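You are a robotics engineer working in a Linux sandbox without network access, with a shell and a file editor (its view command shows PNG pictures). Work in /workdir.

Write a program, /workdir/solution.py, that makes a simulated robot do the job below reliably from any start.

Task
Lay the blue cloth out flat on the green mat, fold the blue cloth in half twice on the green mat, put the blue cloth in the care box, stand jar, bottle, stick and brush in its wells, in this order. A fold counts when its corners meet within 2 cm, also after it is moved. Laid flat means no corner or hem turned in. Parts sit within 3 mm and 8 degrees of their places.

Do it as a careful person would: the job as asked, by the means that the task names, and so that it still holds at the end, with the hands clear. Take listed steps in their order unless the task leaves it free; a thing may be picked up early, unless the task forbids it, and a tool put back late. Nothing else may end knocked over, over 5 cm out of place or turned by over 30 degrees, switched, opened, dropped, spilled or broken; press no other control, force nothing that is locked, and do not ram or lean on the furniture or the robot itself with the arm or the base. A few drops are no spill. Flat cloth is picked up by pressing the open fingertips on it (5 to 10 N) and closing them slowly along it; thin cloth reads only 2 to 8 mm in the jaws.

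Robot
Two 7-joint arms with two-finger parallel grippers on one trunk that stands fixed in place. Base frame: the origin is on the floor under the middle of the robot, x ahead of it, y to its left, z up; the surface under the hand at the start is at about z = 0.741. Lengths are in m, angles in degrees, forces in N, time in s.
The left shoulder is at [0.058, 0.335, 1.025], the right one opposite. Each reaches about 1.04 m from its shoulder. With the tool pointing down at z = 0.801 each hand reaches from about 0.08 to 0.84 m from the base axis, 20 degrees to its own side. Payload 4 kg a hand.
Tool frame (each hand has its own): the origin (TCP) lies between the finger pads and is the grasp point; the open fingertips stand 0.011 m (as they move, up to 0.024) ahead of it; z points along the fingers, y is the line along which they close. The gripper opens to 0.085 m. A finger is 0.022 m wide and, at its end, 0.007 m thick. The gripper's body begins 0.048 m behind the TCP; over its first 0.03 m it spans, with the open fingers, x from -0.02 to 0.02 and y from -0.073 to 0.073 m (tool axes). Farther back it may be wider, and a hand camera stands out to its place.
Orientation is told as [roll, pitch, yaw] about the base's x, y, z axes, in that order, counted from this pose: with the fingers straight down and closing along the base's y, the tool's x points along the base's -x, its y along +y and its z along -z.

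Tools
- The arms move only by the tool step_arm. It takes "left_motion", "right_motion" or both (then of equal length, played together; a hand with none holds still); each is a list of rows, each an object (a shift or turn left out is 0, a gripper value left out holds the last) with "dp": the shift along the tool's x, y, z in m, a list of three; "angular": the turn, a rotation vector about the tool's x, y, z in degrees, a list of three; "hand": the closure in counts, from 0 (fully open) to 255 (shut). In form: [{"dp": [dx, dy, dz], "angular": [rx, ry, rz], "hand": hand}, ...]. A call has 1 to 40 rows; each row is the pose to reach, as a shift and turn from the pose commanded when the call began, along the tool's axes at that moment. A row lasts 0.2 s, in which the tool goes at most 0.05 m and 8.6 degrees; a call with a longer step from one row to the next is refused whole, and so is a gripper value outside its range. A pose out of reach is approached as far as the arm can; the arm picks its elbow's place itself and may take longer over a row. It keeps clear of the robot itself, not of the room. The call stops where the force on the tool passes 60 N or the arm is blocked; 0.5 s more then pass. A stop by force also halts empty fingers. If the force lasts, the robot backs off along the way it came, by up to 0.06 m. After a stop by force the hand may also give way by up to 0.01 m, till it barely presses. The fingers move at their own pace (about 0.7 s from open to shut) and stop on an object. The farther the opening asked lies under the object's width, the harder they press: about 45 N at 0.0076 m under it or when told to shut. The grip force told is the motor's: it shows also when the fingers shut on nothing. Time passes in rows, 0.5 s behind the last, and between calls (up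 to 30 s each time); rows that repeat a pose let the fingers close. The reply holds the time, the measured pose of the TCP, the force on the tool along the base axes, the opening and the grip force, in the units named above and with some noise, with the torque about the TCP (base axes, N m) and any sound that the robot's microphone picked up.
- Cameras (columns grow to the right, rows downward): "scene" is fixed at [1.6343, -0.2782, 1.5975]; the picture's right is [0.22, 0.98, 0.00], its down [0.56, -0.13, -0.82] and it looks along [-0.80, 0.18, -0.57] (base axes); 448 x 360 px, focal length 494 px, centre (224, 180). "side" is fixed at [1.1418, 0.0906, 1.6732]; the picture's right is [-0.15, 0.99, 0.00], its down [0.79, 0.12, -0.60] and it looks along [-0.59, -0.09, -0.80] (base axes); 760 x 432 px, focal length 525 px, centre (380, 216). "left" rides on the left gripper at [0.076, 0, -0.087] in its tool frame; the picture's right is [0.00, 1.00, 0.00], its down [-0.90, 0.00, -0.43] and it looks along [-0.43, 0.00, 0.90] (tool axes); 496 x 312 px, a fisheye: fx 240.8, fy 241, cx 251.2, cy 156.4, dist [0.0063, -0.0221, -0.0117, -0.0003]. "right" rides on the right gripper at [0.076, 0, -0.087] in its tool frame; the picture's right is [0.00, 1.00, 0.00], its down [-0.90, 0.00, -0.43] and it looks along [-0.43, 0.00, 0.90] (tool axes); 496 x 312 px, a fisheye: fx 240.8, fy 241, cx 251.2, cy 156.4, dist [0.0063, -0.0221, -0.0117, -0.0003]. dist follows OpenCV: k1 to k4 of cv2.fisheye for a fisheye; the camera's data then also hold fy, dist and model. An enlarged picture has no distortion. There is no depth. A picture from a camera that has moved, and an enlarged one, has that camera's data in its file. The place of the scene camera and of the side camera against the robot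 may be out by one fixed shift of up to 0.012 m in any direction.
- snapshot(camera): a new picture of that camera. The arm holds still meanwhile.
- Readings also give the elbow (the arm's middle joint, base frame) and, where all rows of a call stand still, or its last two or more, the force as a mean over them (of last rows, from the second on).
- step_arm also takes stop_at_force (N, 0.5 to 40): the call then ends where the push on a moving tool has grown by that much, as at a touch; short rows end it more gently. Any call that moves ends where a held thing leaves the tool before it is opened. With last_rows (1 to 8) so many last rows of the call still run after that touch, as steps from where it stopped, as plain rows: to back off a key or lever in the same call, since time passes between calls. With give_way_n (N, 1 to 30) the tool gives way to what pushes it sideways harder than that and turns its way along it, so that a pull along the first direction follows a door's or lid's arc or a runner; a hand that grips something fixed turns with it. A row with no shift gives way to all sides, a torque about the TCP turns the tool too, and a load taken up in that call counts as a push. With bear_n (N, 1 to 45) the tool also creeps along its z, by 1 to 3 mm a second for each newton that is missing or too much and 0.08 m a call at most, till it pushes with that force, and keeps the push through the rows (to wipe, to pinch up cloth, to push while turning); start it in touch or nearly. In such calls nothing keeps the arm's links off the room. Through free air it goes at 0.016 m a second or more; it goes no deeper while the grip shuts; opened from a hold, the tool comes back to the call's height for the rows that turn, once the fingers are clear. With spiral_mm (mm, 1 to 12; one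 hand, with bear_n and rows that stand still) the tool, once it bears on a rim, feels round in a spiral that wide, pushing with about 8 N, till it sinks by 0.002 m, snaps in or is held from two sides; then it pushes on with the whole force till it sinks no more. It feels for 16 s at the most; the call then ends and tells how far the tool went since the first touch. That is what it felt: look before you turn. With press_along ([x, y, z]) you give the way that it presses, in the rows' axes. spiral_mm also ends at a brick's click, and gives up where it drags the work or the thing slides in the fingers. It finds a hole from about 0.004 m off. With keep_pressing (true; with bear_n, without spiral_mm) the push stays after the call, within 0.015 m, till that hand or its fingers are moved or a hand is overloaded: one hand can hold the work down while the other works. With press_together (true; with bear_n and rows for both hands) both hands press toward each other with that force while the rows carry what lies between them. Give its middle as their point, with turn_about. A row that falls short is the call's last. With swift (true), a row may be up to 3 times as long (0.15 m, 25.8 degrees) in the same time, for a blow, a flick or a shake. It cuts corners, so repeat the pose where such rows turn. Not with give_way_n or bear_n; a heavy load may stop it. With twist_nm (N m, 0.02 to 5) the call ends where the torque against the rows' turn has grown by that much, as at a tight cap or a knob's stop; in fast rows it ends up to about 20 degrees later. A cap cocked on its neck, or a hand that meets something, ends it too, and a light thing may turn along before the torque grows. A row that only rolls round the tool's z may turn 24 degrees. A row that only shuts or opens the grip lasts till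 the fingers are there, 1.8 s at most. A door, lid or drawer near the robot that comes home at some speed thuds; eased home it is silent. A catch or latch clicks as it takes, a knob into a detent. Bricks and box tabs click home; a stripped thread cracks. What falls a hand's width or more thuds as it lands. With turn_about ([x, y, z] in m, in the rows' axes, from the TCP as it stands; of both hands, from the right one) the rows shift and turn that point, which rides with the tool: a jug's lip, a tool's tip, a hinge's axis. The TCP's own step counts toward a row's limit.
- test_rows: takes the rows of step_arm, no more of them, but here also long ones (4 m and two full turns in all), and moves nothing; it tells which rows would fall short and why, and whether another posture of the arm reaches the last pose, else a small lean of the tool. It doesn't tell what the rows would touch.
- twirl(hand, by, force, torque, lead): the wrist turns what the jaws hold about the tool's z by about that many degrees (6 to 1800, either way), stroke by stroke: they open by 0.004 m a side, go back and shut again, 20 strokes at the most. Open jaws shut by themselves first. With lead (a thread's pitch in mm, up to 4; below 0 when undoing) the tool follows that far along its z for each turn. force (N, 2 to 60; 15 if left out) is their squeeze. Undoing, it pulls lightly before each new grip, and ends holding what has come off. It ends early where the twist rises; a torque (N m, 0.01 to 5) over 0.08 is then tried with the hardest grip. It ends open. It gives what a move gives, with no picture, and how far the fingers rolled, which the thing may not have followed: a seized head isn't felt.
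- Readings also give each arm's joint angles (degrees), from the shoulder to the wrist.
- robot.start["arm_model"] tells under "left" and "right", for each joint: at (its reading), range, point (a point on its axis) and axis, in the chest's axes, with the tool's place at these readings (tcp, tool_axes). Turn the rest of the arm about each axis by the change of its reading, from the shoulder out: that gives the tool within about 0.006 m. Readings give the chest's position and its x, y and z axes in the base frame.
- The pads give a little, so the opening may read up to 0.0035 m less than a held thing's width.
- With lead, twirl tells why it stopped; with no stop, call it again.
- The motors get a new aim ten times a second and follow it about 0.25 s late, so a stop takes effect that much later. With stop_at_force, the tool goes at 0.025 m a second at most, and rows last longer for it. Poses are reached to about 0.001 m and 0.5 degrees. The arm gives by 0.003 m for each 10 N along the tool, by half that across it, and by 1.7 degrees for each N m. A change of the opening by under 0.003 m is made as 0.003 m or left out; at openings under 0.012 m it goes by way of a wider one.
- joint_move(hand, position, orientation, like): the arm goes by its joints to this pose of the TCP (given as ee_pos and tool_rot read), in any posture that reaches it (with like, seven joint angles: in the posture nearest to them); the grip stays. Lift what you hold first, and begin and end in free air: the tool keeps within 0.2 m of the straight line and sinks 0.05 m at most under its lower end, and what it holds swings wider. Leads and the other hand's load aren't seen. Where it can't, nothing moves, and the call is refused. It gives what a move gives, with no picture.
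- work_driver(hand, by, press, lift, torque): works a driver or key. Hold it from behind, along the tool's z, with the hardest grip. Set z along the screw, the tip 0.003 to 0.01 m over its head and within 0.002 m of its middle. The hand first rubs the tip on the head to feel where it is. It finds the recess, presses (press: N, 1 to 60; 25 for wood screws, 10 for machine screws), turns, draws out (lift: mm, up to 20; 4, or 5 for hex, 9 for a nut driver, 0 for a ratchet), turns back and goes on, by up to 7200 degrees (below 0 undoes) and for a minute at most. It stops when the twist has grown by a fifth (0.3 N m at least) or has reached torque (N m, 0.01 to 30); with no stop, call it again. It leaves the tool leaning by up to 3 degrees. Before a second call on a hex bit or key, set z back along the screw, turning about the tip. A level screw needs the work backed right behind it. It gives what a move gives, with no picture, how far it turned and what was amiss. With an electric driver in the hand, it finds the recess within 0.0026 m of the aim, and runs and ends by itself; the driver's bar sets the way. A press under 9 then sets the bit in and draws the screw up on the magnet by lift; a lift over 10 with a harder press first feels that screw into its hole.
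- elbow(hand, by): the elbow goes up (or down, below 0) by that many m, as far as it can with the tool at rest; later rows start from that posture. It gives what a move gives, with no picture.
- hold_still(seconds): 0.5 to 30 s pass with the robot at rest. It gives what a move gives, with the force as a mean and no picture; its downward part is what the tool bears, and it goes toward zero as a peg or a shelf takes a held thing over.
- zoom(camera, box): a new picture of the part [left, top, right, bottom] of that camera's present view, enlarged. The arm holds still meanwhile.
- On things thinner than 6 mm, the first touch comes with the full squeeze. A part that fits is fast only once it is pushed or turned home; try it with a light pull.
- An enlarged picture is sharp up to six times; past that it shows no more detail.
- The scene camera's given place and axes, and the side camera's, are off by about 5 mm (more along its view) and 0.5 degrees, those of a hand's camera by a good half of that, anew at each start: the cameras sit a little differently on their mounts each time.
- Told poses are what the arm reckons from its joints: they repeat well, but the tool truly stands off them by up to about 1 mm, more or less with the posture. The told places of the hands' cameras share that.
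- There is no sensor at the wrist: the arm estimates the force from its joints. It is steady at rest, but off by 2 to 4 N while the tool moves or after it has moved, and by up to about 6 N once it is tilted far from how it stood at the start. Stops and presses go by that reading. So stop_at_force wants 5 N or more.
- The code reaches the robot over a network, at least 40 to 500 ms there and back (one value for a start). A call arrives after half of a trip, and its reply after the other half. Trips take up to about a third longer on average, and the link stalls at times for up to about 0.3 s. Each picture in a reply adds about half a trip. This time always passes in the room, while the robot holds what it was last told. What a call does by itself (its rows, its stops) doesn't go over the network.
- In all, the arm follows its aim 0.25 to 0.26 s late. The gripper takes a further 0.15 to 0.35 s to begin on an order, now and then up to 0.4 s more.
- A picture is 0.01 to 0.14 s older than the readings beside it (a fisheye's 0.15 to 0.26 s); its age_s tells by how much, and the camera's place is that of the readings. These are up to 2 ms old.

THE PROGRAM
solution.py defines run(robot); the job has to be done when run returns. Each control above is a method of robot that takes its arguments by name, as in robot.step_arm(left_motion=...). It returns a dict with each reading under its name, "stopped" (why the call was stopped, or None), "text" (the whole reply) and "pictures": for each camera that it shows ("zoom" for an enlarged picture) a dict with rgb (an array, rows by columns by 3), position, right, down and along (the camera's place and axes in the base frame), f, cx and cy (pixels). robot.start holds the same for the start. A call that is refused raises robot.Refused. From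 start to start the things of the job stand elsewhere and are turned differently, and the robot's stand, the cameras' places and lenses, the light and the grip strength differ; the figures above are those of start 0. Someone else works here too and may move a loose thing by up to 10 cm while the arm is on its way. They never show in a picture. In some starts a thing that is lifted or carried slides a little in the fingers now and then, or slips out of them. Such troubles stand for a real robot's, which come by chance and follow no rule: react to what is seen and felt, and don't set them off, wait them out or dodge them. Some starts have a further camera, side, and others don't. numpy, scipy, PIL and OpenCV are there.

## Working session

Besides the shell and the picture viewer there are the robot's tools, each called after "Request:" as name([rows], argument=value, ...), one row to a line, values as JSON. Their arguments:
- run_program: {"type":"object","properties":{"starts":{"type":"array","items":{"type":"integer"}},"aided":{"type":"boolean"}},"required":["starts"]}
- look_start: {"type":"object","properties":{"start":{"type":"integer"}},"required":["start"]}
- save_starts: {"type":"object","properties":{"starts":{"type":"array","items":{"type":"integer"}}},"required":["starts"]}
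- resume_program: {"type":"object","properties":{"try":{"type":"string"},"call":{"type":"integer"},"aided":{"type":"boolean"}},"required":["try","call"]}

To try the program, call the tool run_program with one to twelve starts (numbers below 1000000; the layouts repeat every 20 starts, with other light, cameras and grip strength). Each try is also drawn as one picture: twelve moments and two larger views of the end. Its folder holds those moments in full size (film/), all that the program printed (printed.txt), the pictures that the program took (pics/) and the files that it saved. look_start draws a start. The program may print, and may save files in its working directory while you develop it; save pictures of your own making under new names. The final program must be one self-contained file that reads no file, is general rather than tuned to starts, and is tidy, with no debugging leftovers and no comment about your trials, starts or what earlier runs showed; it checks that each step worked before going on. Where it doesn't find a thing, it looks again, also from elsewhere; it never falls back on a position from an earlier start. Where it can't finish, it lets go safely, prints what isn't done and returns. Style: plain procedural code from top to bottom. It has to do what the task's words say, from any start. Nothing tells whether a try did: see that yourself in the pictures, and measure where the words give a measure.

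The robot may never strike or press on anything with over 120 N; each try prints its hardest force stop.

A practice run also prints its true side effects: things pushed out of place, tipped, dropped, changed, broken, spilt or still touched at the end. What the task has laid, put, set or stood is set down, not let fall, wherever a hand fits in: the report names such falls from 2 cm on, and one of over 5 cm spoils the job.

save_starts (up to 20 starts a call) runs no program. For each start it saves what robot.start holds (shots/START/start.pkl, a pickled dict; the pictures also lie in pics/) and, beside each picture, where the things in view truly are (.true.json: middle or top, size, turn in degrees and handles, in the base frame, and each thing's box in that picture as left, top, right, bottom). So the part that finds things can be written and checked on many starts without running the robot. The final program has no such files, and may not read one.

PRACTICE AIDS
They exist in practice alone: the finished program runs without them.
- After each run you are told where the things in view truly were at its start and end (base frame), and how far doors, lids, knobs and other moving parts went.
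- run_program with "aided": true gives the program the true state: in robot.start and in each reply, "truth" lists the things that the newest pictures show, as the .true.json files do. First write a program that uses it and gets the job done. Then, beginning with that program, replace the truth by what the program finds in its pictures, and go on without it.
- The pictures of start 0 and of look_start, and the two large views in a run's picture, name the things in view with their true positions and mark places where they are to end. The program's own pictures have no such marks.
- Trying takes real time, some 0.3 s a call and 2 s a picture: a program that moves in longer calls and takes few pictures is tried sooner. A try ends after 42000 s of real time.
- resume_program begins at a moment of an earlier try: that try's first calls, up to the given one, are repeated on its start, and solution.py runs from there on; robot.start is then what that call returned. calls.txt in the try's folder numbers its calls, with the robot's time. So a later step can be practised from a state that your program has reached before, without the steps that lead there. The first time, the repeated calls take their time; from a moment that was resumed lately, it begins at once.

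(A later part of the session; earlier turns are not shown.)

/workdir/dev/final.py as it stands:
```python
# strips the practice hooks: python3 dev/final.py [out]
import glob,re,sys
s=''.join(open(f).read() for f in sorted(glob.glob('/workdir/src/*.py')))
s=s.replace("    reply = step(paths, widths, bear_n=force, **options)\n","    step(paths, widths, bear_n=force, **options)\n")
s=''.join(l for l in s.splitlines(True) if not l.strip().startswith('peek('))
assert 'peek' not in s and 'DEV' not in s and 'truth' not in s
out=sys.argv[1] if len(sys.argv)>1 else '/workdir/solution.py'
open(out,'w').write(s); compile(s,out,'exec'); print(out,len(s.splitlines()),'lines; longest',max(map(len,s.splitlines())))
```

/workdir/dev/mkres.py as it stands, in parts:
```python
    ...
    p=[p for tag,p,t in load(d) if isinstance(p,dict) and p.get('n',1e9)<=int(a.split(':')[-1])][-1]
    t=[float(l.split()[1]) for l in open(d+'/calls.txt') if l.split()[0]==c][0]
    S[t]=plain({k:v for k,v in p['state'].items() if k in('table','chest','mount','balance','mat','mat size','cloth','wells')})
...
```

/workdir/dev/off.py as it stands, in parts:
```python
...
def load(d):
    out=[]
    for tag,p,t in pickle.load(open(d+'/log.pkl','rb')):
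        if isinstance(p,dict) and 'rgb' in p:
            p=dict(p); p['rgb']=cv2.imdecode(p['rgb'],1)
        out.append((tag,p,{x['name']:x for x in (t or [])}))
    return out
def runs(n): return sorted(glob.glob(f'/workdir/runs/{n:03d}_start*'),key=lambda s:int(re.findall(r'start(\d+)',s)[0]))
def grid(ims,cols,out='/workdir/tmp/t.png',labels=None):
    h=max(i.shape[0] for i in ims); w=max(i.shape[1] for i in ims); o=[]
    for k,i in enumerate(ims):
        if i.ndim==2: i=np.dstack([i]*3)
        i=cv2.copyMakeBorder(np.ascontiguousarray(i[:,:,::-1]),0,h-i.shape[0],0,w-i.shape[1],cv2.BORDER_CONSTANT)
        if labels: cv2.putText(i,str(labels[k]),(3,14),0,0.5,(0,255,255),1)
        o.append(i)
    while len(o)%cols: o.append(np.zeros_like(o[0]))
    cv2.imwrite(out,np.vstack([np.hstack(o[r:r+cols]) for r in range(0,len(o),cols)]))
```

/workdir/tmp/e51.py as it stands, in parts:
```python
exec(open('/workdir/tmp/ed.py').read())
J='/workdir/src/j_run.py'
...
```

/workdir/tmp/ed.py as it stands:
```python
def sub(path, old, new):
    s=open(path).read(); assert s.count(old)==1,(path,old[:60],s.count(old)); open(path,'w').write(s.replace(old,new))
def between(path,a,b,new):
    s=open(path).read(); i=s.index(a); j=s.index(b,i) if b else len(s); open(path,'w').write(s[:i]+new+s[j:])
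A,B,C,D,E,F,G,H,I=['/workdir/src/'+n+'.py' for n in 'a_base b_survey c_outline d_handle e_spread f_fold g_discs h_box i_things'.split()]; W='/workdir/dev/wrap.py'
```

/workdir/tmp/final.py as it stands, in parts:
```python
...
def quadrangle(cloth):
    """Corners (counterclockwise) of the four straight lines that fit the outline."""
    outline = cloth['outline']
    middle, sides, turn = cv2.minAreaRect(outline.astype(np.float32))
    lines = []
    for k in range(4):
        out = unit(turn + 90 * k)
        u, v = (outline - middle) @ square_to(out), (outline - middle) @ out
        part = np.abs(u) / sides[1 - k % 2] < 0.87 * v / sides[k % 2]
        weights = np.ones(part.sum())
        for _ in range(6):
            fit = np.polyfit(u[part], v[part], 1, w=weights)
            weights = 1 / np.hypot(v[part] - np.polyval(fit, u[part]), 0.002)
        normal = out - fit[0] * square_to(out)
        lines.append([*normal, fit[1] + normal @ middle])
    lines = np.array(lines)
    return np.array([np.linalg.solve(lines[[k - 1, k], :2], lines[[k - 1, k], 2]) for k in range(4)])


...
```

```bash
cd /workdir && cat > tmp/e52.py <<'EOF'
exec(open('/workdir/tmp/ed.py').read())
sub(C,"""        weights = np.ones(part.sum())
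""","""        if part.sum() < 5:
            part = v > np.median(v)
        weights = np.ones(part.sum())
""")
EOF
python3 tmp/e52.py && python3 dev/final.py && sed -n 60,100p dev/fake.py && for k in 0 7; do timeout 500 python3 dev/fake.py $k 2>&1 | tail -5; done; cp -r src tmp/src_v050; cp solution.py tmp/solution_v050.py
```

```text
/workdir/solution.py 1883 lines; longest 120
    def joint_move(s,hand,position,orientation,like): s.p[hand]=np.array(position); s.R[hand]=Rot.from_euler('xyz',orientation,degrees=True).as_matrix()@D; s.head[hand]=0; return s.reply()
    def hold_still(s,seconds): s.t+=seconds; return s.reply()
    def cam(s,c):
        p=dict(st['pictures'][c])
        if c in S.HANDS: R=s.R[c]; p.update(position=s.p[c]+R@S.CAMERA,right=R@[0,1,0],down=R@[-0.902,0,-0.431],along=R@[-0.431,0,0.902])
        return p
    def rays(s,p,u,v):
        x=(u-p['cx'])/p['f']; y=(v-p['cy'])/p['f']; z=np.ones_like(x)
        if p.get('model')=='fisheye':
            r=np.hypot(x,y)+1e-9; th=r
            for _ in range(5): th=r/np.polyval([*p['dist'][::-1],1],np.minimum(th,1.2)**2)
            x,y,z=x/r*np.sin(th),y/r*np.sin(th),np.cos(th)
        d=x[...,None]*p['right']+y[...,None]*p['down']+z[...,None]*p['along']; return d/np.linalg.norm(d,axis=-1,keepdims=True)
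    def draw(s,p):
        tex=np.zeros((1600,1600,3),np.uint8); tex[:]=(160,128,103); px=lambda P:np.round((np.array(P)+[0.2,0.8])[:,::-1]*1000).astype(np.int32)
        cv2.fillPoly(tex,[px(rect(mat,.21,.21))],(86,124,99)); cv2.fillPoly(tex,[px(s.poly)],(110,160,220)) if not(p['position'][2]<0.93 and s.w['right']<0.01) else None
        H,W=p['rgb'].shape[:2]; d=s.rays(p,*np.meshgrid(np.arange(W)*1.,np.arange(H)*1.)); P=p['position']+d*((0.741-p['position'][2])/np.minimum(d[...,2:],-1e-3))
        im=cv2.remap(tex,((P[...,1]+0.8)*1000).astype(np.float32),((P[...,0]+0.2)*1000).astype(np.float32),1)
        def at(z): return (p['position']+d*((z-p['position'][2])/np.minimum(d[...,2:],-1e-3)))[...,:2]
        Q=at(0.768)-mat-[-0.135,-0.345]; im[(abs(Q[...,0])<0.03)&(abs(Q[...,1])<0.1)]=(200,188,162)
        for y,r in zip((.07,.0116,-.0382,-.0828),S.WELLS.values()): im[np.linalg.norm(Q-[0,y],axis=-1)<r]=(120,112,96)
        for n,I in s.items.items():
            z0=0
            for z1,r,c in S.THINGS[n]:
                t=np.mean(S.SHADES[(c or 'wood').split()[0]],0); g=np.exp(t[2]); col=np.array([g*np.exp(t[0]/2),g,g/np.exp(t[1]/2)])-8
                for z in np.linspace(z0,z1,5): im[np.linalg.norm(at(I[2]+z)-I[:2],axis=-1)<r]=col
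                z0=z1
        p['rgb']=im; return p
    def snapshot(s,camera): return {'pictures':{camera:s.draw(s.cam(camera))},'stopped':None}
    def zoom(s,camera,box):
        p=s.cam(camera); a=s.rays(p,np.array((box[0]+box[2])/2),np.array((box[1]+box[3])/2)); r=np.cross(p['down'],a); r/=np.linalg.norm(r)
        q=dict(rgb=np.zeros((496,496,3)),position=p['position'],along=a,right=r,down=np.cross(a,r),f=248/np.tan((box[2]-box[0])/2/p['f']),cx=248,cy=248)
        return {'pictures':{'zoom':s.draw(q)},'stopped':None}
f=Fake(); S.run(f); print('calls',f.n,'time',round(f.t))
    f=Fake(); S.run(f); print('calls',f.n,'time',round(f.t))
  File "/workdir/dev/fake.py", line 16, in __init__
    s.head={h:180*round((S.angle(s.p[h][:2]-[.058,.335*S.SIGN[h]])-S.SIGN[h]*(8+st[h+'_joint angles'][6]))/180) for h in S.HANDS}; s.w={h:0.085 for h in S.HANDS}; s.n=0; s.has={}; s.items={n:np.r_[T[v]['centre'][:2],0.741] for n,v in S.NAMES.items()}
                                                                                                                                                                                                                                          ^^^^^^^
AttributeError: module 'solution' has no attribute 'NAMES'
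    f=Fake(); S.run(f); print('calls',f.n,'time',round(f.t))
  File "/workdir/dev/fake.py", line 16, in __init__
    s.head={h:180*round((S.angle(s.p[h][:2]-[.058,.335*S.SIGN[h]])-S.SIGN[h]*(8+st[h+'_joint angles'][6]))/180) for h in S.HANDS}; s.w={h:0.085 for h in S.HANDS}; s.n=0; s.has={}; s.items={n:np.r_[T[v]['centre'][:2],0.741] for n,v in S.NAMES.items()}
                                                                                                                                                                                                                                          ^^^^^^^
AttributeError: module 'solution' has no attribute 'NAMES'
```

```bash
cd /workdir && sed -i "s/for n,v in S.NAMES.items()/for n,v in {'jar':'polish jar','bottle':'dip bottle','stick':'rouge stick','brush':'dusting brush'}.items()/" dev/fake.py && for k in 0 7; do timeout 280 python3 dev/fake.py $k 2>&1 | tail -5; done
```

```text
calls 176 time 336
  fake: left heading 172 ['travel', 'survey_mat', 'run', '<module>']
calls 176 time 341
```

Request:
run_program(starts=[200,201,202,203,204,205,206,207,208,209,210,211], aided=false)

```text
start 200: the program ran to its end; ended at 682 s after 319 calls; force stops 0; side effects: none; picture: runs/050_start200/film.png
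truly, at the start (base frame, m): blue cloth middle [0.78, 0.292, 0.759], its own corners [[0.661, 0.288, 0.741], [0.763, 0.268, 0.741], [0.91, 0.366, 0.741], [0.758, 0.218, 0.741]], 27% lying open; green mat top [0.61, 0.0, 0.741], turned -90.0 degrees; care box top [0.615, -0.345, 0.746], turned -90.0 degrees; polish jar middle [0.505, 0.228, 0.764], turned 25.0 degrees; dip bottle middle [0.521, 0.35, 0.777], turned 100.0 degrees; rouge stick middle [0.405, 0.465, 0.769], turned -119.0 degrees; dusting brush middle [0.518, 0.285, 0.777], turned -69.0 degrees; walnut care box middle [0.58, -0.345, 0.755], turned -90.0 degrees
truly, at the end (base frame, m): blue cloth middle [0.615, -0.342, 0.749], its own corners [[0.693, -0.267, 0.75], [0.683, -0.27, 0.75], [0.687, -0.274, 0.747], [0.687, -0.27, 0.747]], 26% lying open; green mat top [0.61, 0.0, 0.741], turned -90.0 degrees; care box top [0.616, -0.345, 0.746], turned -90.0 degrees; polish jar middle [0.477, -0.274, 0.773], turned 27.0 degrees; dip bottle middle [0.477, -0.333, 0.787], turned 104.0 degrees; rouge stick middle [0.478, -0.382, 0.779], turned -158.0 degrees; dusting brush middle [0.477, -0.428, 0.787], turned -68.0 degrees; walnut care box middle [0.58, -0.345, 0.755], turned -90.0 degrees

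start 201: the program ran to its end; ended at 479 s after 235 calls; force stops 0; side effects: none; picture: runs/050_start201/film.png
truly, at the start (base frame, m): blue cloth middle [0.753, 0.34, 0.758], its own corners [[0.637, 0.357, 0.741], [0.737, 0.342, 0.741], [0.877, 0.406, 0.741], [0.726, 0.272, 0.741]], 26% lying open; green mat top [0.61, 0.05, 0.741], turned -90.0 degrees; care box top [0.615, -0.295, 0.746], turned -90.0 degrees; polish jar middle [0.519, 0.359, 0.763], turned 53.0 degrees; dip bottle middle [0.66, 0.492, 0.777], turned -113.0 degrees; rouge stick middle [0.456, 0.497, 0.769], turned 116.0 degrees; dusting brush middle [0.512, 0.42, 0.777], turned 12.0 degrees; walnut care box middle [0.58, -0.295, 0.755], turned -90.0 degrees
truly, at the end (base frame, m): blue cloth middle [0.613, -0.291, 0.749], its own corners [[0.692, -0.215, 0.751], [0.678, -0.217, 0.75], [0.689, -0.22, 0.747], [0.689, -0.216, 0.748]], 26% lying open; green mat top [0.61, 0.05, 0.741], turned -90.0 degrees; care box top [0.616, -0.295, 0.746], turned -90.0 degrees; polish jar middle [0.476, -0.225, 0.773], turned 53.0 degrees; dip bottle middle [0.477, -0.283, 0.787], turned -117.0 degrees; rouge stick middle [0.476, -0.334, 0.779], turned 117.0 degrees; dusting brush middle [0.476, -0.378, 0.787], turned 16.0 degrees; walnut care box middle [0.58, -0.295, 0.755], turned -90.0 degrees

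start 202: the program ran to its end; ended at 487 s after 229 calls; force stops 0; side effects: none; picture: runs/050_start202/film.png
truly, at the start (base frame, m): blue cloth middle [0.689, 0.198, 0.759], its own corners [[0.575, 0.231, 0.741], [0.663, 0.201, 0.74], [0.843, 0.229, 0.741], [0.653, 0.122, 0.741]], 28% lying open; green mat top [0.56, -0.1, 0.741], turned -90.0 degrees; care box top [0.565, -0.445, 0.746], turned -90.0 degrees; polish jar middle [0.515, 0.188, 0.763], turned 91.0 degrees; dip bottle middle [0.401, 0.339, 0.777], turned 24.0 degrees; rouge stick middle [0.5, 0.245, 0.769], turned 130.0 degrees; dusting brush middle [0.446, 0.227, 0.777], turned -143.0 degrees; walnut care box middle [0.53, -0.445, 0.755], turned -90.0 degrees
truly, at the end (base frame, m): blue cloth middle [0.567, -0.444, 0.749], its own corners [[0.645, -0.369, 0.752], [0.634, -0.371, 0.751], [0.642, -0.374, 0.747], [0.641, -0.37, 0.747]], 26% lying open; green mat top [0.56, -0.1, 0.741], turned -90.0 degrees; care box top [0.567, -0.448, 0.746], turned -91.0 degrees; polish jar middle [0.428, -0.375, 0.773], turned 90.0 degrees; dip bottle middle [0.427, -0.434, 0.787], turned 24.0 degrees; rouge stick middle [0.428, -0.483, 0.779], turned 130.0 degrees; dusting brush middle [0.428, -0.529, 0.787], turned -143.0 degrees; walnut care box middle [0.531, -0.447, 0.755], turned -91.0 degrees

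start 203: the program ran to its end; ended at 483 s after 240 calls; force stops 0; side effects: none; picture: runs/050_start203/film.png
truly, at the start (base frame, m): blue cloth middle [0.662, 0.196, 0.76], its own corners [[0.535, 0.237, 0.743], [0.641, 0.211, 0.741], [0.783, 0.225, 0.741], [0.626, 0.105, 0.742]], 28% lying open; green mat top [0.56, -0.05, 0.741], turned -90.0 degrees; care box top [0.565, -0.395, 0.746], turned -90.0 degrees; polish jar middle [0.419, 0.383, 0.763], turned 174.0 degrees; dip bottle middle [0.533, 0.378, 0.777], turned 17.0 degrees; rouge stick middle [0.445, 0.229, 0.769], turned 25.0 degrees; dusting brush middle [0.377, 0.237, 0.777], turned -53.0 degrees; walnut care box middle [0.53, -0.395, 0.755], turned -90.0 degrees
truly, at the end (base frame, m): blue cloth middle [0.565, -0.391, 0.749], its own corners [[0.639, -0.314, 0.751], [0.628, -0.319, 0.757], [0.643, -0.322, 0.747], [0.637, -0.319, 0.747]], 25% lying open; green mat top [0.56, -0.05, 0.741], turned -90.0 degrees; care box top [0.565, -0.395, 0.746], turned -90.0 degrees; polish jar middle [0.426, -0.323, 0.773], turned 174.0 degrees; dip bottle middle [0.427, -0.383, 0.787], turned 16.0 degrees; rouge stick middle [0.426, -0.431, 0.779], turned 25.0 degrees; dusting brush middle [0.426, -0.477, 0.787], turned -45.0 degrees; walnut care box middle [0.53, -0.395, 0.755], turned -90.0 degrees

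start 204: the program ran to its end; ended at 471 s after 223 calls; force stops 0; side effects: none; picture: runs/050_start204/film.png
truly, at the start (base frame, m): blue cloth middle [0.75, 0.194, 0.758], its own corners [[0.632, 0.23, 0.741], [0.715, 0.162, 0.741], [0.896, 0.226, 0.741], [0.72, 0.146, 0.741]], 27% lying open; green mat top [0.61, -0.1, 0.741], turned -90.0 degrees; care box top [0.615, -0.445, 0.746], turned -90.0 degrees; polish jar middle [0.516, 0.341, 0.763], turned 37.0 degrees; dip bottle middle [0.445, 0.187, 0.777], turned -8.0 degrees; rouge stick middle [0.426, 0.27, 0.769], turned -152.0 degrees; dusting brush middle [0.559, 0.205, 0.777], turned 16.0 degrees; walnut care box middle [0.58, -0.445, 0.755], turned -90.0 degrees
truly, at the end (base frame, m): blue cloth middle [0.614, -0.441, 0.749], its own corners [[0.69, -0.364, 0.75], [0.682, -0.367, 0.751], [0.69, -0.37, 0.747], [0.687, -0.368, 0.747]], 26% lying open; green mat top [0.61, -0.1, 0.741], turned -90.0 degrees; care box top [0.615, -0.445, 0.746], turned -90.0 degrees; polish jar middle [0.476, -0.374, 0.773], turned 37.0 degrees; dip bottle middle [0.476, -0.433, 0.787], turned -8.0 degrees; rouge stick middle [0.477, -0.483, 0.779], turned -152.0 degrees; dusting brush middle [0.476, -0.528, 0.787], turned 15.0 degrees; walnut care box middle [0.58, -0.445, 0.755], turned -90.0 degrees

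start 205: the program ran to its end; ended at 442 s after 237 calls; force stops 0; side effects: none; picture: runs/050_start205/film.png
truly, at the start (base frame, m): blue cloth middle [0.675, 0.167, 0.761], its own corners [[0.562, 0.206, 0.741], [0.654, 0.179, 0.74], [0.805, 0.167, 0.741], [0.639, 0.085, 0.742]], 28% lying open; green mat top [0.51, -0.1, 0.741], turned -90.0 degrees; care box top [0.515, -0.445, 0.746], turned -90.0 degrees; polish jar middle [0.404, 0.166, 0.763], turned -88.0 degrees; dip bottle middle [0.346, 0.23, 0.777], turned 8.0 degrees; rouge stick middle [0.535, 0.307, 0.769], turned 68.0 degrees; dusting brush middle [0.335, 0.286, 0.777], turned -109.0 degrees; walnut care box middle [0.48, -0.445, 0.755], turned -90.0 degrees
truly, at the end (base frame, m): blue cloth middle [0.514, -0.441, 0.749], its own corners [[0.591, -0.364, 0.752], [0.585, -0.369, 0.752], [0.586, -0.372, 0.747], [0.586, -0.368, 0.748]], 26% lying open; green mat top [0.51, -0.1, 0.741], turned -90.0 degrees; care box top [0.515, -0.445, 0.746], turned -90.0 degrees; polish jar middle [0.375, -0.373, 0.773], turned -88.0 degrees; dip bottle middle [0.375, -0.433, 0.787], turned 8.0 degrees; rouge stick middle [0.376, -0.481, 0.779], turned 67.0 degrees; dusting brush middle [0.376, -0.526, 0.787], turned -109.0 degrees; walnut care box middle [0.48, -0.445, 0.755], turned -90.0 degrees

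start 206: the program ran to its end; ended at 414 s after 216 calls; force stops 0; side effects: none; picture: runs/050_start206/film.png
truly, at the start (base frame, m): blue cloth middle [0.674, 0.183, 0.755], its own corners [[0.549, 0.17, 0.743], [0.65, 0.178, 0.741], [0.818, 0.254, 0.741], [0.642, 0.12, 0.741]], 27% lying open; green mat top [0.56, -0.1, 0.741], turned -90.0 degrees; care box top [0.565, -0.445, 0.746], turned -90.0 degrees; polish jar middle [0.378, 0.197, 0.763], turned -167.0 degrees; dip bottle middle [0.388, 0.259, 0.777], turned -66.0 degrees; rouge stick middle [0.548, 0.151, 0.769], turned 75.0 degrees; dusting brush middle [0.593, 0.341, 0.777], turned 109.0 degrees; walnut care box middle [0.53, -0.445, 0.755], turned -90.0 degrees
truly, at the end (base frame, m): blue cloth middle [0.565, -0.442, 0.749], its own corners [[0.645, -0.367, 0.751], [0.629, -0.369, 0.75], [0.641, -0.372, 0.747], [0.638, -0.368, 0.747]], 27% lying open; green mat top [0.56, -0.1, 0.741], turned -90.0 degrees; care box top [0.565, -0.445, 0.746], turned -90.0 degrees; polish jar middle [0.427, -0.373, 0.773], turned -167.0 degrees; dip bottle middle [0.427, -0.432, 0.787], turned -65.0 degrees; rouge stick middle [0.426, -0.483, 0.779], turned 75.0 degrees; dusting brush middle [0.426, -0.528, 0.787], turned 109.0 degrees; walnut care box middle [0.53, -0.445, 0.755], turned -90.0 degrees

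start 207: the program ran to its end; ended at 1039 s after 548 calls; force stops 4, the hardest at 70 N; side effects: none; picture: runs/050_start207/film.png
truly, at the start (base frame, m): blue cloth middle [0.707, 0.236, 0.76], its own corners [[0.594, 0.257, 0.741], [0.676, 0.227, 0.74], [0.841, 0.278, 0.741], [0.679, 0.177, 0.741]], 24% lying open; green mat top [0.61, -0.05, 0.741], turned -90.0 degrees; care box top [0.615, -0.395, 0.746], turned -90.0 degrees; polish jar middle [0.455, 0.283, 0.763], turned -108.0 degrees; dip bottle middle [0.606, 0.359, 0.777], turned -47.0 degrees; rouge stick middle [0.669, 0.375, 0.769], turned -21.0 degrees; dusting brush middle [0.575, 0.298, 0.777], turned 87.0 degrees
truly, at the end (base frame, m): blue cloth middle [0.651, -0.488, 0.749], its own corners [[0.728, -0.41, 0.748], [0.718, -0.414, 0.749], [0.722, -0.419, 0.747], [0.725, -0.413, 0.747]], 27% lying open; green mat top [0.61, -0.05, 0.741], turned -90.0 degrees; care box top [0.651, -0.493, 0.746], turned -90.0 degrees; polish jar middle [0.508, -0.425, 0.78], turned -134.0 degrees; dip bottle middle [0.512, -0.481, 0.787], turned 171.0 degrees; rouge stick middle [0.512, -0.53, 0.779], turned 28.0 degrees; dusting brush middle [0.492, -0.077, 0.779], turned -53.0 degrees; walnut care box middle [0.616, -0.493, 0.755], turned -90.0 degrees
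Stopped: the brush could not be stood in its well. Not in the box: brush.

start 208: the program ran to its end; ended at 445 s after 214 calls; force stops 0; side effects: none; picture: runs/050_start208/film.png
truly, at the start (base frame, m): blue cloth middle [0.659, 0.123, 0.759], its own corners [[0.548, 0.148, 0.741], [0.644, 0.109, 0.741], [0.791, 0.177, 0.741], [0.623, 0.043, 0.742]], 29% lying open; green mat top [0.51, -0.15, 0.741], turned -90.0 degrees; care box top [0.515, -0.495, 0.746], turned -90.0 degrees; polish jar middle [0.332, 0.242, 0.763], turned 135.0 degrees; dip bottle middle [0.407, 0.249, 0.777], turned -65.0 degrees; rouge stick middle [0.376, 0.109, 0.769], turned 44.0 degrees; dusting brush middle [0.351, 0.154, 0.777], turned -10.0 degrees; walnut care box middle [0.48, -0.495, 0.755], turned -90.0 degrees
truly, at the end (base frame, m): blue cloth middle [0.517, -0.491, 0.749], its own corners [[0.594, -0.415, 0.752], [0.582, -0.417, 0.751], [0.593, -0.42, 0.747], [0.589, -0.418, 0.747]], 27% lying open; green mat top [0.51, -0.15, 0.741], turned -90.0 degrees; care box top [0.515, -0.495, 0.746], turned -90.0 degrees; polish jar middle [0.377, -0.424, 0.773], turned 136.0 degrees; dip bottle middle [0.377, -0.481, 0.787], turned -64.0 degrees; rouge stick middle [0.376, -0.533, 0.779], turned 45.0 degrees; dusting brush middle [0.376, -0.576, 0.787], turned -9.0 degrees; walnut care box middle [0.48, -0.495, 0.755], turned -90.0 degrees

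start 209: the program ran to its end; ended at 412 s after 219 calls; force stops 0; side effects: none; picture: runs/050_start209/film.png
truly, at the start (base frame, m): blue cloth middle [0.734, 0.141, 0.758], its own corners [[0.625, 0.186, 0.741], [0.713, 0.167, 0.74], [0.871, 0.123, 0.741], [0.707, 0.061, 0.743]], 24% lying open; green mat top [0.61, -0.15, 0.741], turned -90.0 degrees; care box top [0.615, -0.495, 0.746], turned -90.0 degrees; polish jar middle [0.52, 0.123, 0.763], turned -129.0 degrees; dip bottle middle [0.481, 0.258, 0.777], turned 50.0 degrees; rouge stick middle [0.434, 0.146, 0.769], turned 85.0 degrees; dusting brush middle [0.629, 0.244, 0.777], turned 178.0 degrees; walnut care box middle [0.58, -0.495, 0.755], turned -90.0 degrees
truly, at the end (base frame, m): blue cloth middle [0.615, -0.493, 0.749], its own corners [[0.693, -0.416, 0.747], [0.678, -0.419, 0.751], [0.691, -0.423, 0.747], [0.69, -0.417, 0.747]], 26% lying open; green mat top [0.61, -0.15, 0.741], turned -90.0 degrees; care box top [0.616, -0.495, 0.746], turned -90.0 degrees; polish jar middle [0.476, -0.424, 0.773], turned -130.0 degrees; dip bottle middle [0.476, -0.484, 0.787], turned 49.0 degrees; rouge stick middle [0.476, -0.534, 0.779], turned 84.0 degrees; dusting brush middle [0.477, -0.579, 0.787], turned 179.0 degrees; walnut care box middle [0.58, -0.496, 0.755], turned -90.0 degrees

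start 210: the program ran to its end; ended at 727 s after 392 calls; force stops 0; side effects: none; picture: runs/050_start210/film.png
truly, at the start (base frame, m): blue cloth middle [0.833, 0.165, 0.76], its own corners [[0.727, 0.224, 0.741], [0.81, 0.17, 0.741], [0.972, 0.124, 0.741], [0.776, 0.123, 0.741]], 28% lying open; green mat top [0.71, -0.1, 0.741], turned -90.0 degrees; care box top [0.715, -0.445, 0.746], turned -90.0 degrees; polish jar middle [0.667, 0.325, 0.763], turned 136.0 degrees; dip bottle middle [0.539, 0.364, 0.777], turned -157.0 degrees; rouge stick middle [0.6, 0.279, 0.769], turned -126.0 degrees; dusting brush middle [0.598, 0.155, 0.777], turned 33.0 degrees; walnut care box middle [0.68, -0.445, 0.755], turned -90.0 degrees
truly, at the end (base frame, m): blue cloth middle [0.714, -0.44, 0.749], its own corners [[0.79, -0.364, 0.748], [0.779, -0.366, 0.749], [0.792, -0.371, 0.747], [0.789, -0.365, 0.747]], 26% lying open; green mat top [0.71, -0.1, 0.741], turned -90.0 degrees; care box top [0.715, -0.445, 0.746], turned -90.0 degrees; polish jar middle [0.576, -0.373, 0.773], turned 136.0 degrees; dip bottle middle [0.576, -0.431, 0.787], turned -154.0 degrees; rouge stick middle [0.577, -0.482, 0.779], turned -134.0 degrees; dusting brush middle [0.577, -0.527, 0.787], turned 32.0 degrees; walnut care box middle [0.68, -0.445, 0.755], turned -90.0 degrees

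start 211: the program ran to its end; ended at 446 s after 238 calls; force stops 0; side effects: none; picture: runs/050_start211/film.png
truly, at the start (base frame, m): blue cloth middle [0.699, 0.183, 0.76], its own corners [[0.586, 0.22, 0.741], [0.677, 0.184, 0.741], [0.845, 0.2, 0.741], [0.656, 0.139, 0.743]], 25% lying open; green mat top [0.56, -0.05, 0.741], turned -90.0 degrees; care box top [0.565, -0.395, 0.746], turned -90.0 degrees; polish jar middle [0.408, 0.33, 0.763], turned 129.0 degrees; dip bottle middle [0.427, 0.212, 0.777], turned 164.0 degrees; rouge stick middle [0.569, 0.233, 0.769], turned -92.0 degrees; dusting brush middle [0.404, 0.267, 0.777], turned 176.0 degrees; walnut care box middle [0.53, -0.395, 0.755], turned -90.0 degrees
truly, at the end (base frame, m): blue cloth middle [0.566, -0.392, 0.749], its own corners [[0.646, -0.316, 0.75], [0.63, -0.318, 0.749], [0.638, -0.324, 0.747], [0.641, -0.32, 0.748]], 27% lying open; green mat top [0.56, -0.05, 0.741], turned -90.0 degrees; care box top [0.566, -0.395, 0.746], turned -90.0 degrees; polish jar middle [0.426, -0.324, 0.773], turned 121.0 degrees; dip bottle middle [0.427, -0.383, 0.787], turned 164.0 degrees; rouge stick middle [0.426, -0.432, 0.779], turned -93.0 degrees; dusting brush middle [0.427, -0.478, 0.787], turned 176.0 degrees; walnut care box middle [0.53, -0.395, 0.755], turned -90.0 degrees
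```

```bash
cd /workdir/runs/050_start207 && ls && cat printed.txt && ls pics | wc -l && head -5 calls.txt && grep -n -i "force\|block\|stop" calls.txt | head -40
```

```text
calls.txt
film
film.png
pics
printed.txt
solution.py
Stopped: the brush could not be stood in its well. Not in the box: brush.
224
1 2.6 s step_arm
2 2.8 s snapshot
3 3.0 s snapshot
4 5.7 s step_arm
5 5.8 s snapshot
```

View /workdir/runs/050_start207/film.png

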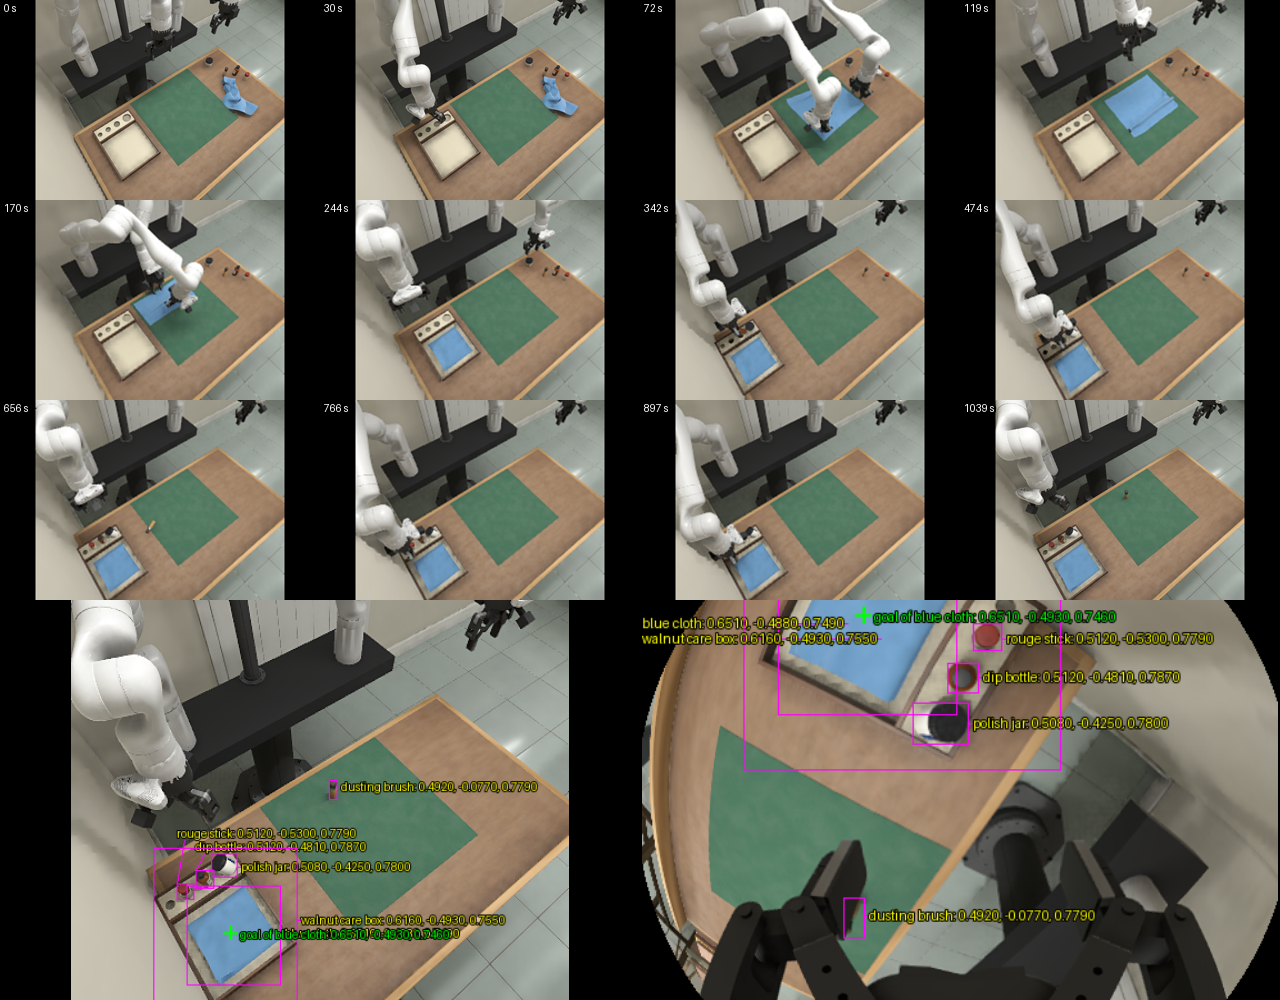

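```bash
cd /workdir/runs/050_start207 && awk '$2>240' calls.txt | awk '{printf "%s:%s:%s ", $1,$2,substr($4,1,4)} END{print ""}' | fold -w 220; ls pics | grep png | tr '\n' ' '; cat pics/060_*.json | head -c 1200
```

```text
121:240.8:step 122:241.0:zoom 123:244.3:step 124:244.5:zoom 125:247.1:step 126:248.8:step 127:250.8:step 128:254.4:step 129:256.9:step 130:258.1:step 131:259.6:step 132:262.7:step 133:262.9:zoom 134:265.1:step 135:266.8:
step 136:268.6:step 137:270.0:step 138:272.4:step 139:274.5:step 140:275.6:elbo 141:278.9:step 142:279.1:zoom 143:281.3:step 144:282.8:step 145:286.4:step 146:288.1:step 147:289.6:step 148:290.9:step 149:291.0:zoom 150:2
93.9:step 151:294.1:zoom 152:295.9:step 153:298.8:step 154:300.8:step 155:305.2:step 156:307.6:step 157:308.8:step 158:310.3:step 159:313.4:step 160:313.6:zoom 161:315.4:step 162:318.2:step 163:320.0:step 164:321.3:step 
165:323.6:step 166:325.1:step 167:327.0:elbo 168:330.7:step 169:330.8:zoom 170:331.1:zoom 171:333.9:step 172:334.1:zoom 173:334.4:zoom 174:336.6:step 175:336.8:zoom 176:338.9:step 177:340.2:step 178:341.6:step 179:358.9:
step 180:360.8:step 181:365.3:step 182:366.7:step 183:368.0:step 184:369.6:step 185:372.4:step 186:372.5:zoom 187:375.8:step 188:375.9:zoom 189:378.4:elbo 190:380.1:step 191:382.4:step 192:384.4:step 193:389.0:step 194:3
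90.9:step 195:393.3:step 196:394.8:step 197:397.0:step 198:397.2:zoom 199:399.3:step 200:399.4:zoom 201:401.6:step 202:403.9:step 203:405.3:step 204:408.2:step 205:410.3:step 206:411.6:step 207:413.0:step 208:415.3:step 
209:415.5:zoom 210:418.3:step 211:418.4:zoom 212:421.5:step 213:423.9:step 214:425.3:step 215:427.2:step 216:430.1:step 217:432.6:step 218:434.1:step 219:436.6:step 220:436.7:zoom 221:439.6:step 222:439.7:zoom 223:442.6:
step 224:445.0:step 225:447.0:step 226:450.6:step 227:452.6:step 228:453.9:step 229:455.4:step 230:457.9:step 231:458.0:zoom 232:459.8:step 233:462.7:step 234:464.6:step 235:465.9:step 236:468.2:step 237:469.7:step 238:4
74.0:step 239:474.2:zoom 240:474.4:zoom 241:476.3:step 242:476.4:zoom 243:478.6:step 244:480.1:step 245:483.8:step 246:485.1:step 247:486.5:step 248:487.8:step 249:488.0:zoom 250:490.9:step 251:491.1:zoom 252:492.8:step 
253:495.0:step 254:496.9:step 255:499.3:step 256:501.9:step 257:503.4:step 258:504.9:step 259:507.9:step 260:508.1:zoom 261:511.2:step 262:511.4:zoom 263:514.3:step 264:514.5:zoom 265:516.6:step 266:518.7:step 267:520.9:
step 268:524.4:step 269:526.8:step 270:528.0:step 271:529.5:step 272:532.6:step 273:532.8:zoom 274:536.2:step 275:536.4:zoom 276:538.5:elbo 277:540.8:step 278:542.9:step 279:544.9:step 280:546.5:step 281:549.2:step 282:5
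51.1:step 283:552.5:step 284:555.6:step 285:555.8:zoom 286:559.3:step 287:559.5:zoom 288:561.4:elbo 289:563.7:step 290:565.8:step 291:567.3:step 292:571.1:step 293:573.3:step 294:574.6:step 295:576.0:step 296:579.3:step 
297:579.5:zoom 298:581.1:step 299:583.3:step 300:585.2:step 301:586.5:step 302:588.8:step 303:590.1:step 304:595.0:step 305:595.1:zoom 306:597.3:step 307:598.8:step 308:602.5:step 309:603.7:step 310:605.2:step 311:606.5:
step 312:606.6:zoom 313:609.5:step 314:609.7:zoom 315:611.2:step 316:614.0:step 317:615.4:step 318:619.3:step 319:621.6:step 320:622.8:step 321:624.3:step 322:627.4:step 323:627.6:zoom 324:629.2:step 325:631.9:step 326:6
33.2:step 327:634.5:step 328:636.8:step 329:638.2:step 330:641.0:step 331:643.9:step 332:645.4:step 333:646.9:step 334:648.0:step 335:649.7:step 336:655.5:join 337:658.4:step 338:658.6:zoom 339:660.3:elbo 340:662.8:step 
341:662.9:zoom 342:665.2:step 343:665.4:zoom 344:668.1:step 345:668.3:zoom 346:671.1:elbo 347:672.8:step 348:674.8:step 349:676.7:step 350:679.4:step 351:681.5:step 352:682.7:step 353:684.2:step 354:686.7:step 355:686.9:
zoom 356:690.4:step 357:690.6:zoom 358:692.5:elbo 359:694.7:step 360:696.6:step 361:698.8:step 362:702.5:step 363:704.5:step 364:706.0:step 365:707.5:step 366:710.8:step 367:710.9:zoom 368:712.5:step 369:715.3:step 370:7
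16.6:step 371:717.9:step 372:720.2:step 373:721.7:step 374:726.5:step 375:726.6:zoom 376:726.9:zoom 377:728.2:step 378:728.4:zoom 379:728.7:zoom 380:730.1:step 381:730.2:zoom 382:731.8:step 383:732.9:step 384:738.0:step 
385:740.0:step 386:741.3:step 387:742.8:step 388:745.5:step 389:745.7:zoom 390:747.3:step 391:750.0:step 392:751.3:step 393:752.4:step 394:754.7:step 395:755.9:step 396:760.8:step 397:760.9:zoom 398:761.2:zoom 399:762.6:
step 400:762.8:zoom 401:763.1:zoom 402:764.4:step 403:764.5:zoom 404:765.9:step 405:767.1:step 406:772.4:step 407:774.4:step 408:775.7:step 409:777.2:step 410:779.9:step 411:780.0:zoom 412:781.6:step 413:784.4:step 414:7
85.7:step 415:787.0:step 416:789.2:step 417:790.5:step 418:795.3:step 419:795.5:zoom 420:795.8:zoom 421:801.0:step 422:803.2:step 423:804.5:step 424:806.0:step 425:808.8:step 426:808.9:zoom 427:810.5:step 428:813.3:step 
429:814.8:step 430:816.0:step 431:818.4:step 432:819.6:step 433:824.6:step 434:824.8:zoom 435:826.1:step 436:827.8:step 437:832.9:step 438:838.5:step 439:839.8:step 440:841.3:step 441:844.0:step 442:844.2:zoom 443:845.8:
step 444:848.6:step 445:850.1:step 446:851.3:step 447:853.6:step 448:855.1:step 449:860.0:step 450:860.2:zoom 451:860.4:zoom 452:865.6:step 453:868.0:step 454:869.3:step 455:870.7:step 456:873.5:step 457:873.6:zoom 458:8
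75.2:step 459:878.0:step 460:879.5:step 461:880.8:step 462:883.1:step 463:884.4:step 464:889.2:step 465:889.3:zoom 466:889.6:zoom 467:891.4:step 468:891.5:zoom 469:891.8:zoom 470:893.1:step 471:893.3:zoom 472:894.7:step 
473:896.9:step 474:902.0:step 475:904.1:step 476:905.4:step 477:906.8:step 478:909.5:step 479:909.7:zoom 480:911.3:step 481:914.1:step 482:915.4:step 483:916.6:step 484:918.9:step 485:920.4:step 486:923.4:step 487:926.0:
step 488:927.5:step 489:928.6:step 490:929.8:step 491:931.5:step 492:937.2:join 493:940.0:step 494:940.2:zoom 495:941.9:elbo 496:944.4:step 497:944.5:zoom 498:947.3:step 499:947.5:zoom 500:950.2:step 501:950.4:zoom 502:9
51.8:step 503:954.6:step 504:956.1:step 505:957.2:step 506:959.5:step 507:961.2:step 508:964.7:step 509:964.9:zoom 510:965.1:zoom 511:967.6:step 512:967.8:zoom 513:968.1:zoom 514:970.6:step 515:970.7:zoom 516:973.1:step 
517:974.7:step 518:976.1:step 519:980.7:step 520:983.1:step 521:988.1:step 522:989.1:step 523:990.6:step 524:992.1:step 525:994.8:step 526:995.0:zoom 527:998.0:step 528:998.2:zoom 529:1000.2:elbo 530:1001.9:step 531:1003
.7:step 532:1005.7:step 533:1010.8:step 534:1013.1:step 535:1014.6:step 536:1016.0:step 537:1018.3:step 538:1018.5:zoom 539:1021.1:step 540:1021.3:zoom 541:1023.8:step 542:1025.8:step 543:1027.8:step 544:1031.4:step 545:
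1033.3:step 546:1034.6:step 547:1036.2:step 548:1039.3:step 
000_left.png 000_right.png 000_scene.png 000_side.png 002_left.png 003_right.png 006_left.png 007_right.png 009_left.png 010_right.png 017_zoom.png 021_zoom.png 023_zoom.png 026_zoom.png 027_scene.png 029_zoom.png 042_zoom.png 052_zoom.png 071_zoom.png 080_zoom.png 088_zoom.png 103_zoom.png 112_zoom.png 119_zoom.png 132_zoom.png 140_right.png 146_zoom.png 148_zoom.png 150_zoom.png 153_zoom.png 163_zoom.png 173_zoom.png 181_zoom.png 183_zoom.png 193_zoom.png 203_zoom.png 204_zoom.png 206_zoom.png 207_zoom.png 209_zoom.png 222_zoom.png 224_zoom.png 235_zoom.png 237_zoom.png 247_zoom.png 249_zoom.png 259_zoom.png 261_zoom.png 271_zoom.png 280_zoom.png 281_zoom.png 283_zoom.png 290_zoom.png 292_zoom.png 302_zoom.png 304_zoom.png 306_zoom.png 316_zoom.png 318_zoom.png 329_zoom.png 331_zoom.png 341_zoom.png 350_zoom.png 357_zoom.png 359_zoom.png 369_zoom.png 385_zoom.png 388_zoom.png 390_zoom.png 392_zoom.png 402_zoom.png 405_zoom.png 415_zoom.png 423_zoom.png 424_zoom.png 427_zoom.png 428_zoom.png 430_zoom.png 438_zoom.png 446_zoom.png 447_zoom.png 449_zoom.png 450_zoom.png 452_zoom.png 461_zoom.png 469_zoom.png 470_zoom.png 477_zoom.png 485_zoom.png 493_zoom.png 502_zoom.png 503_zoom.png 509_zoom.png 517_zoom.png 518_zoom.png 520_zoom.png 521_zoom.png 523_zoom.png 532_zoom.png 547_zoom.png 551_zoom.png 553_zoom.png 555_zoom.png 563_zoom.png 564_zoom.png 566_zoom.png 567_zoom.png 569_zoom.png 581_zoom.png 583_zoom.png 593_zoom.png 595_zoom.png cat: 'pics/060_*.json': No such file or directory
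```

```bash
cd /workdir && cat > tmp/w30.py <<'EOF'
# contact sheet of a final-build try's pictures: python3 tmp/w30.py RUN START t0 t1 [W] [COLS]
import sys,glob,os,cv2,numpy as np,json
run,start,t0,t1=sys.argv[1],sys.argv[2],float(sys.argv[3]),float(sys.argv[4]); W=int(sys.argv[5]) if len(sys.argv)>5 else 300; C=int(sys.argv[6]) if len(sys.argv)>6 else 5
d=f'/workdir/runs/{int(run):03d}_start{start}'
calls=[l.split() for l in open(d+'/calls.txt')]; calls=[(int(c[0]),float(c[1])) for c in calls if c[3] in('zoom','snapshot')]
pics=[p for p in sorted(glob.glob(d+'/pics/*.png'),key=lambda p:int(os.path.basename(p).split('_')[0])) if not os.path.basename(p).startswith('000')]
assert len(pics)==len(calls),(len(pics),len(calls))
T=[]
for (n,t),p in zip(calls,pics):
    if t0<=t<=t1:
        im=cv2.imread(p); s=W/max(im.shape[:2]); im=cv2.resize(im,None,fx=s,fy=s,interpolation=cv2.INTER_AREA); o=np.zeros((W,W,3),np.uint8); o[:im.shape[0],:im.shape[1]]=im[:W,:W]
        cv2.putText(o,f'{n} {t:.0f}s {os.path.basename(p)[:3]}',(3,14),0,0.5,(0,255,255),1); T.append(o)
T+=[np.zeros((W,W,3),np.uint8)]*(-len(T)%C)
cv2.imwrite('/workdir/tmp/t.png',np.vstack([np.hstack(T[i:i+C]) for i in range(0,len(T),C)])); print(len(T))
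EOF
python3 tmp/w30.py 50 207 275 440 280 5; cat runs/050_start207/pics/203_zoom.json
```

```text
20
{"position": [0.5416, -0.3153, 0.9259], "right": [1.0, 0.0019, -0.0021], "down": [0.0026, -0.9048, 0.4258], "along": [-0.0011, -0.4258, -0.9048], "f": 760.3, "cx": 572.6, "cy": 297.6, "age_s": 0.195}
```

View /workdir/tmp/t.png

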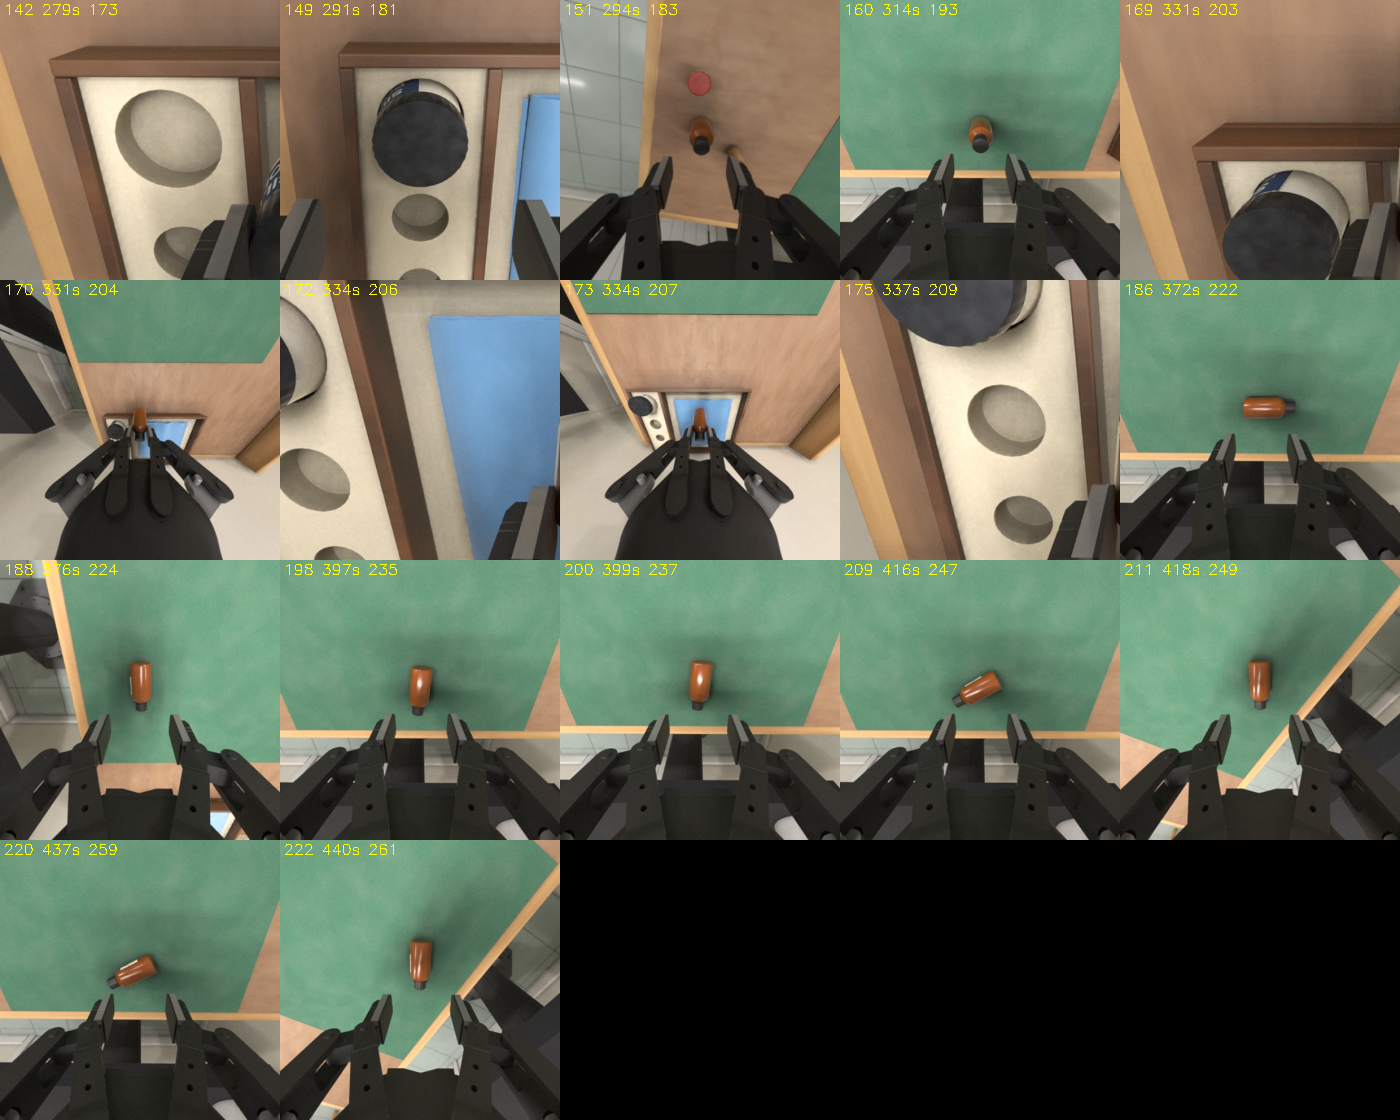

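```bash
cd /workdir && python3 tmp/w30.py 50 207 441 830 230 6; python3 - <<'EOF'
import json,glob,os
for n in (181,203,204,206,209,280,281,283,290,350,357,423,427,430):
    j=json.load(open(f'/workdir/runs/050_start207/pics/{n}_zoom.json')); print(n,j['position'],j['along'])
EOF
```

```text
42
181 [0.4752, -0.247, 0.9618] [-0.0002, -0.4296, -0.903]
203 [0.5416, -0.3153, 0.9259] [-0.0011, -0.4258, -0.9048]
204 [0.5416, -0.3153, 0.9259] [-0.0009, -0.426, -0.9047]
206 [0.6057, -0.3816, 0.9248] [0.0021, -0.4342, -0.9008]
209 [0.5426, -0.4098, 0.9256] [-0.0041, -0.4305, -0.9025]
280 [0.5421, -0.4104, 0.9249] [-0.0026, -0.4329, -0.9014]
281 [0.5421, -0.4103, 0.925] [-0.0024, -0.4328, -0.9014]
283 [0.5765, -0.4129, 0.9253] [-0.0062, -0.4283, -0.9036]
290 [0.5115, -0.4043, 0.9639] [0.0015, -0.4284, -0.9036]
350 [0.5769, -0.4639, 0.9244] [-0.002, -0.4306, -0.9025]
357 [0.5116, -0.4544, 0.9643] [-0.0012, -0.4304, -0.9026]
423 [0.5764, -0.467, 0.9255] [0.0048, -0.4167, -0.909]
427 [0.5764, -0.4672, 0.9444] [0.0053, -0.4176, -0.9086]
430 [0.576, -0.4671, 0.9625] [0.0058, -0.418, -0.9085]
```

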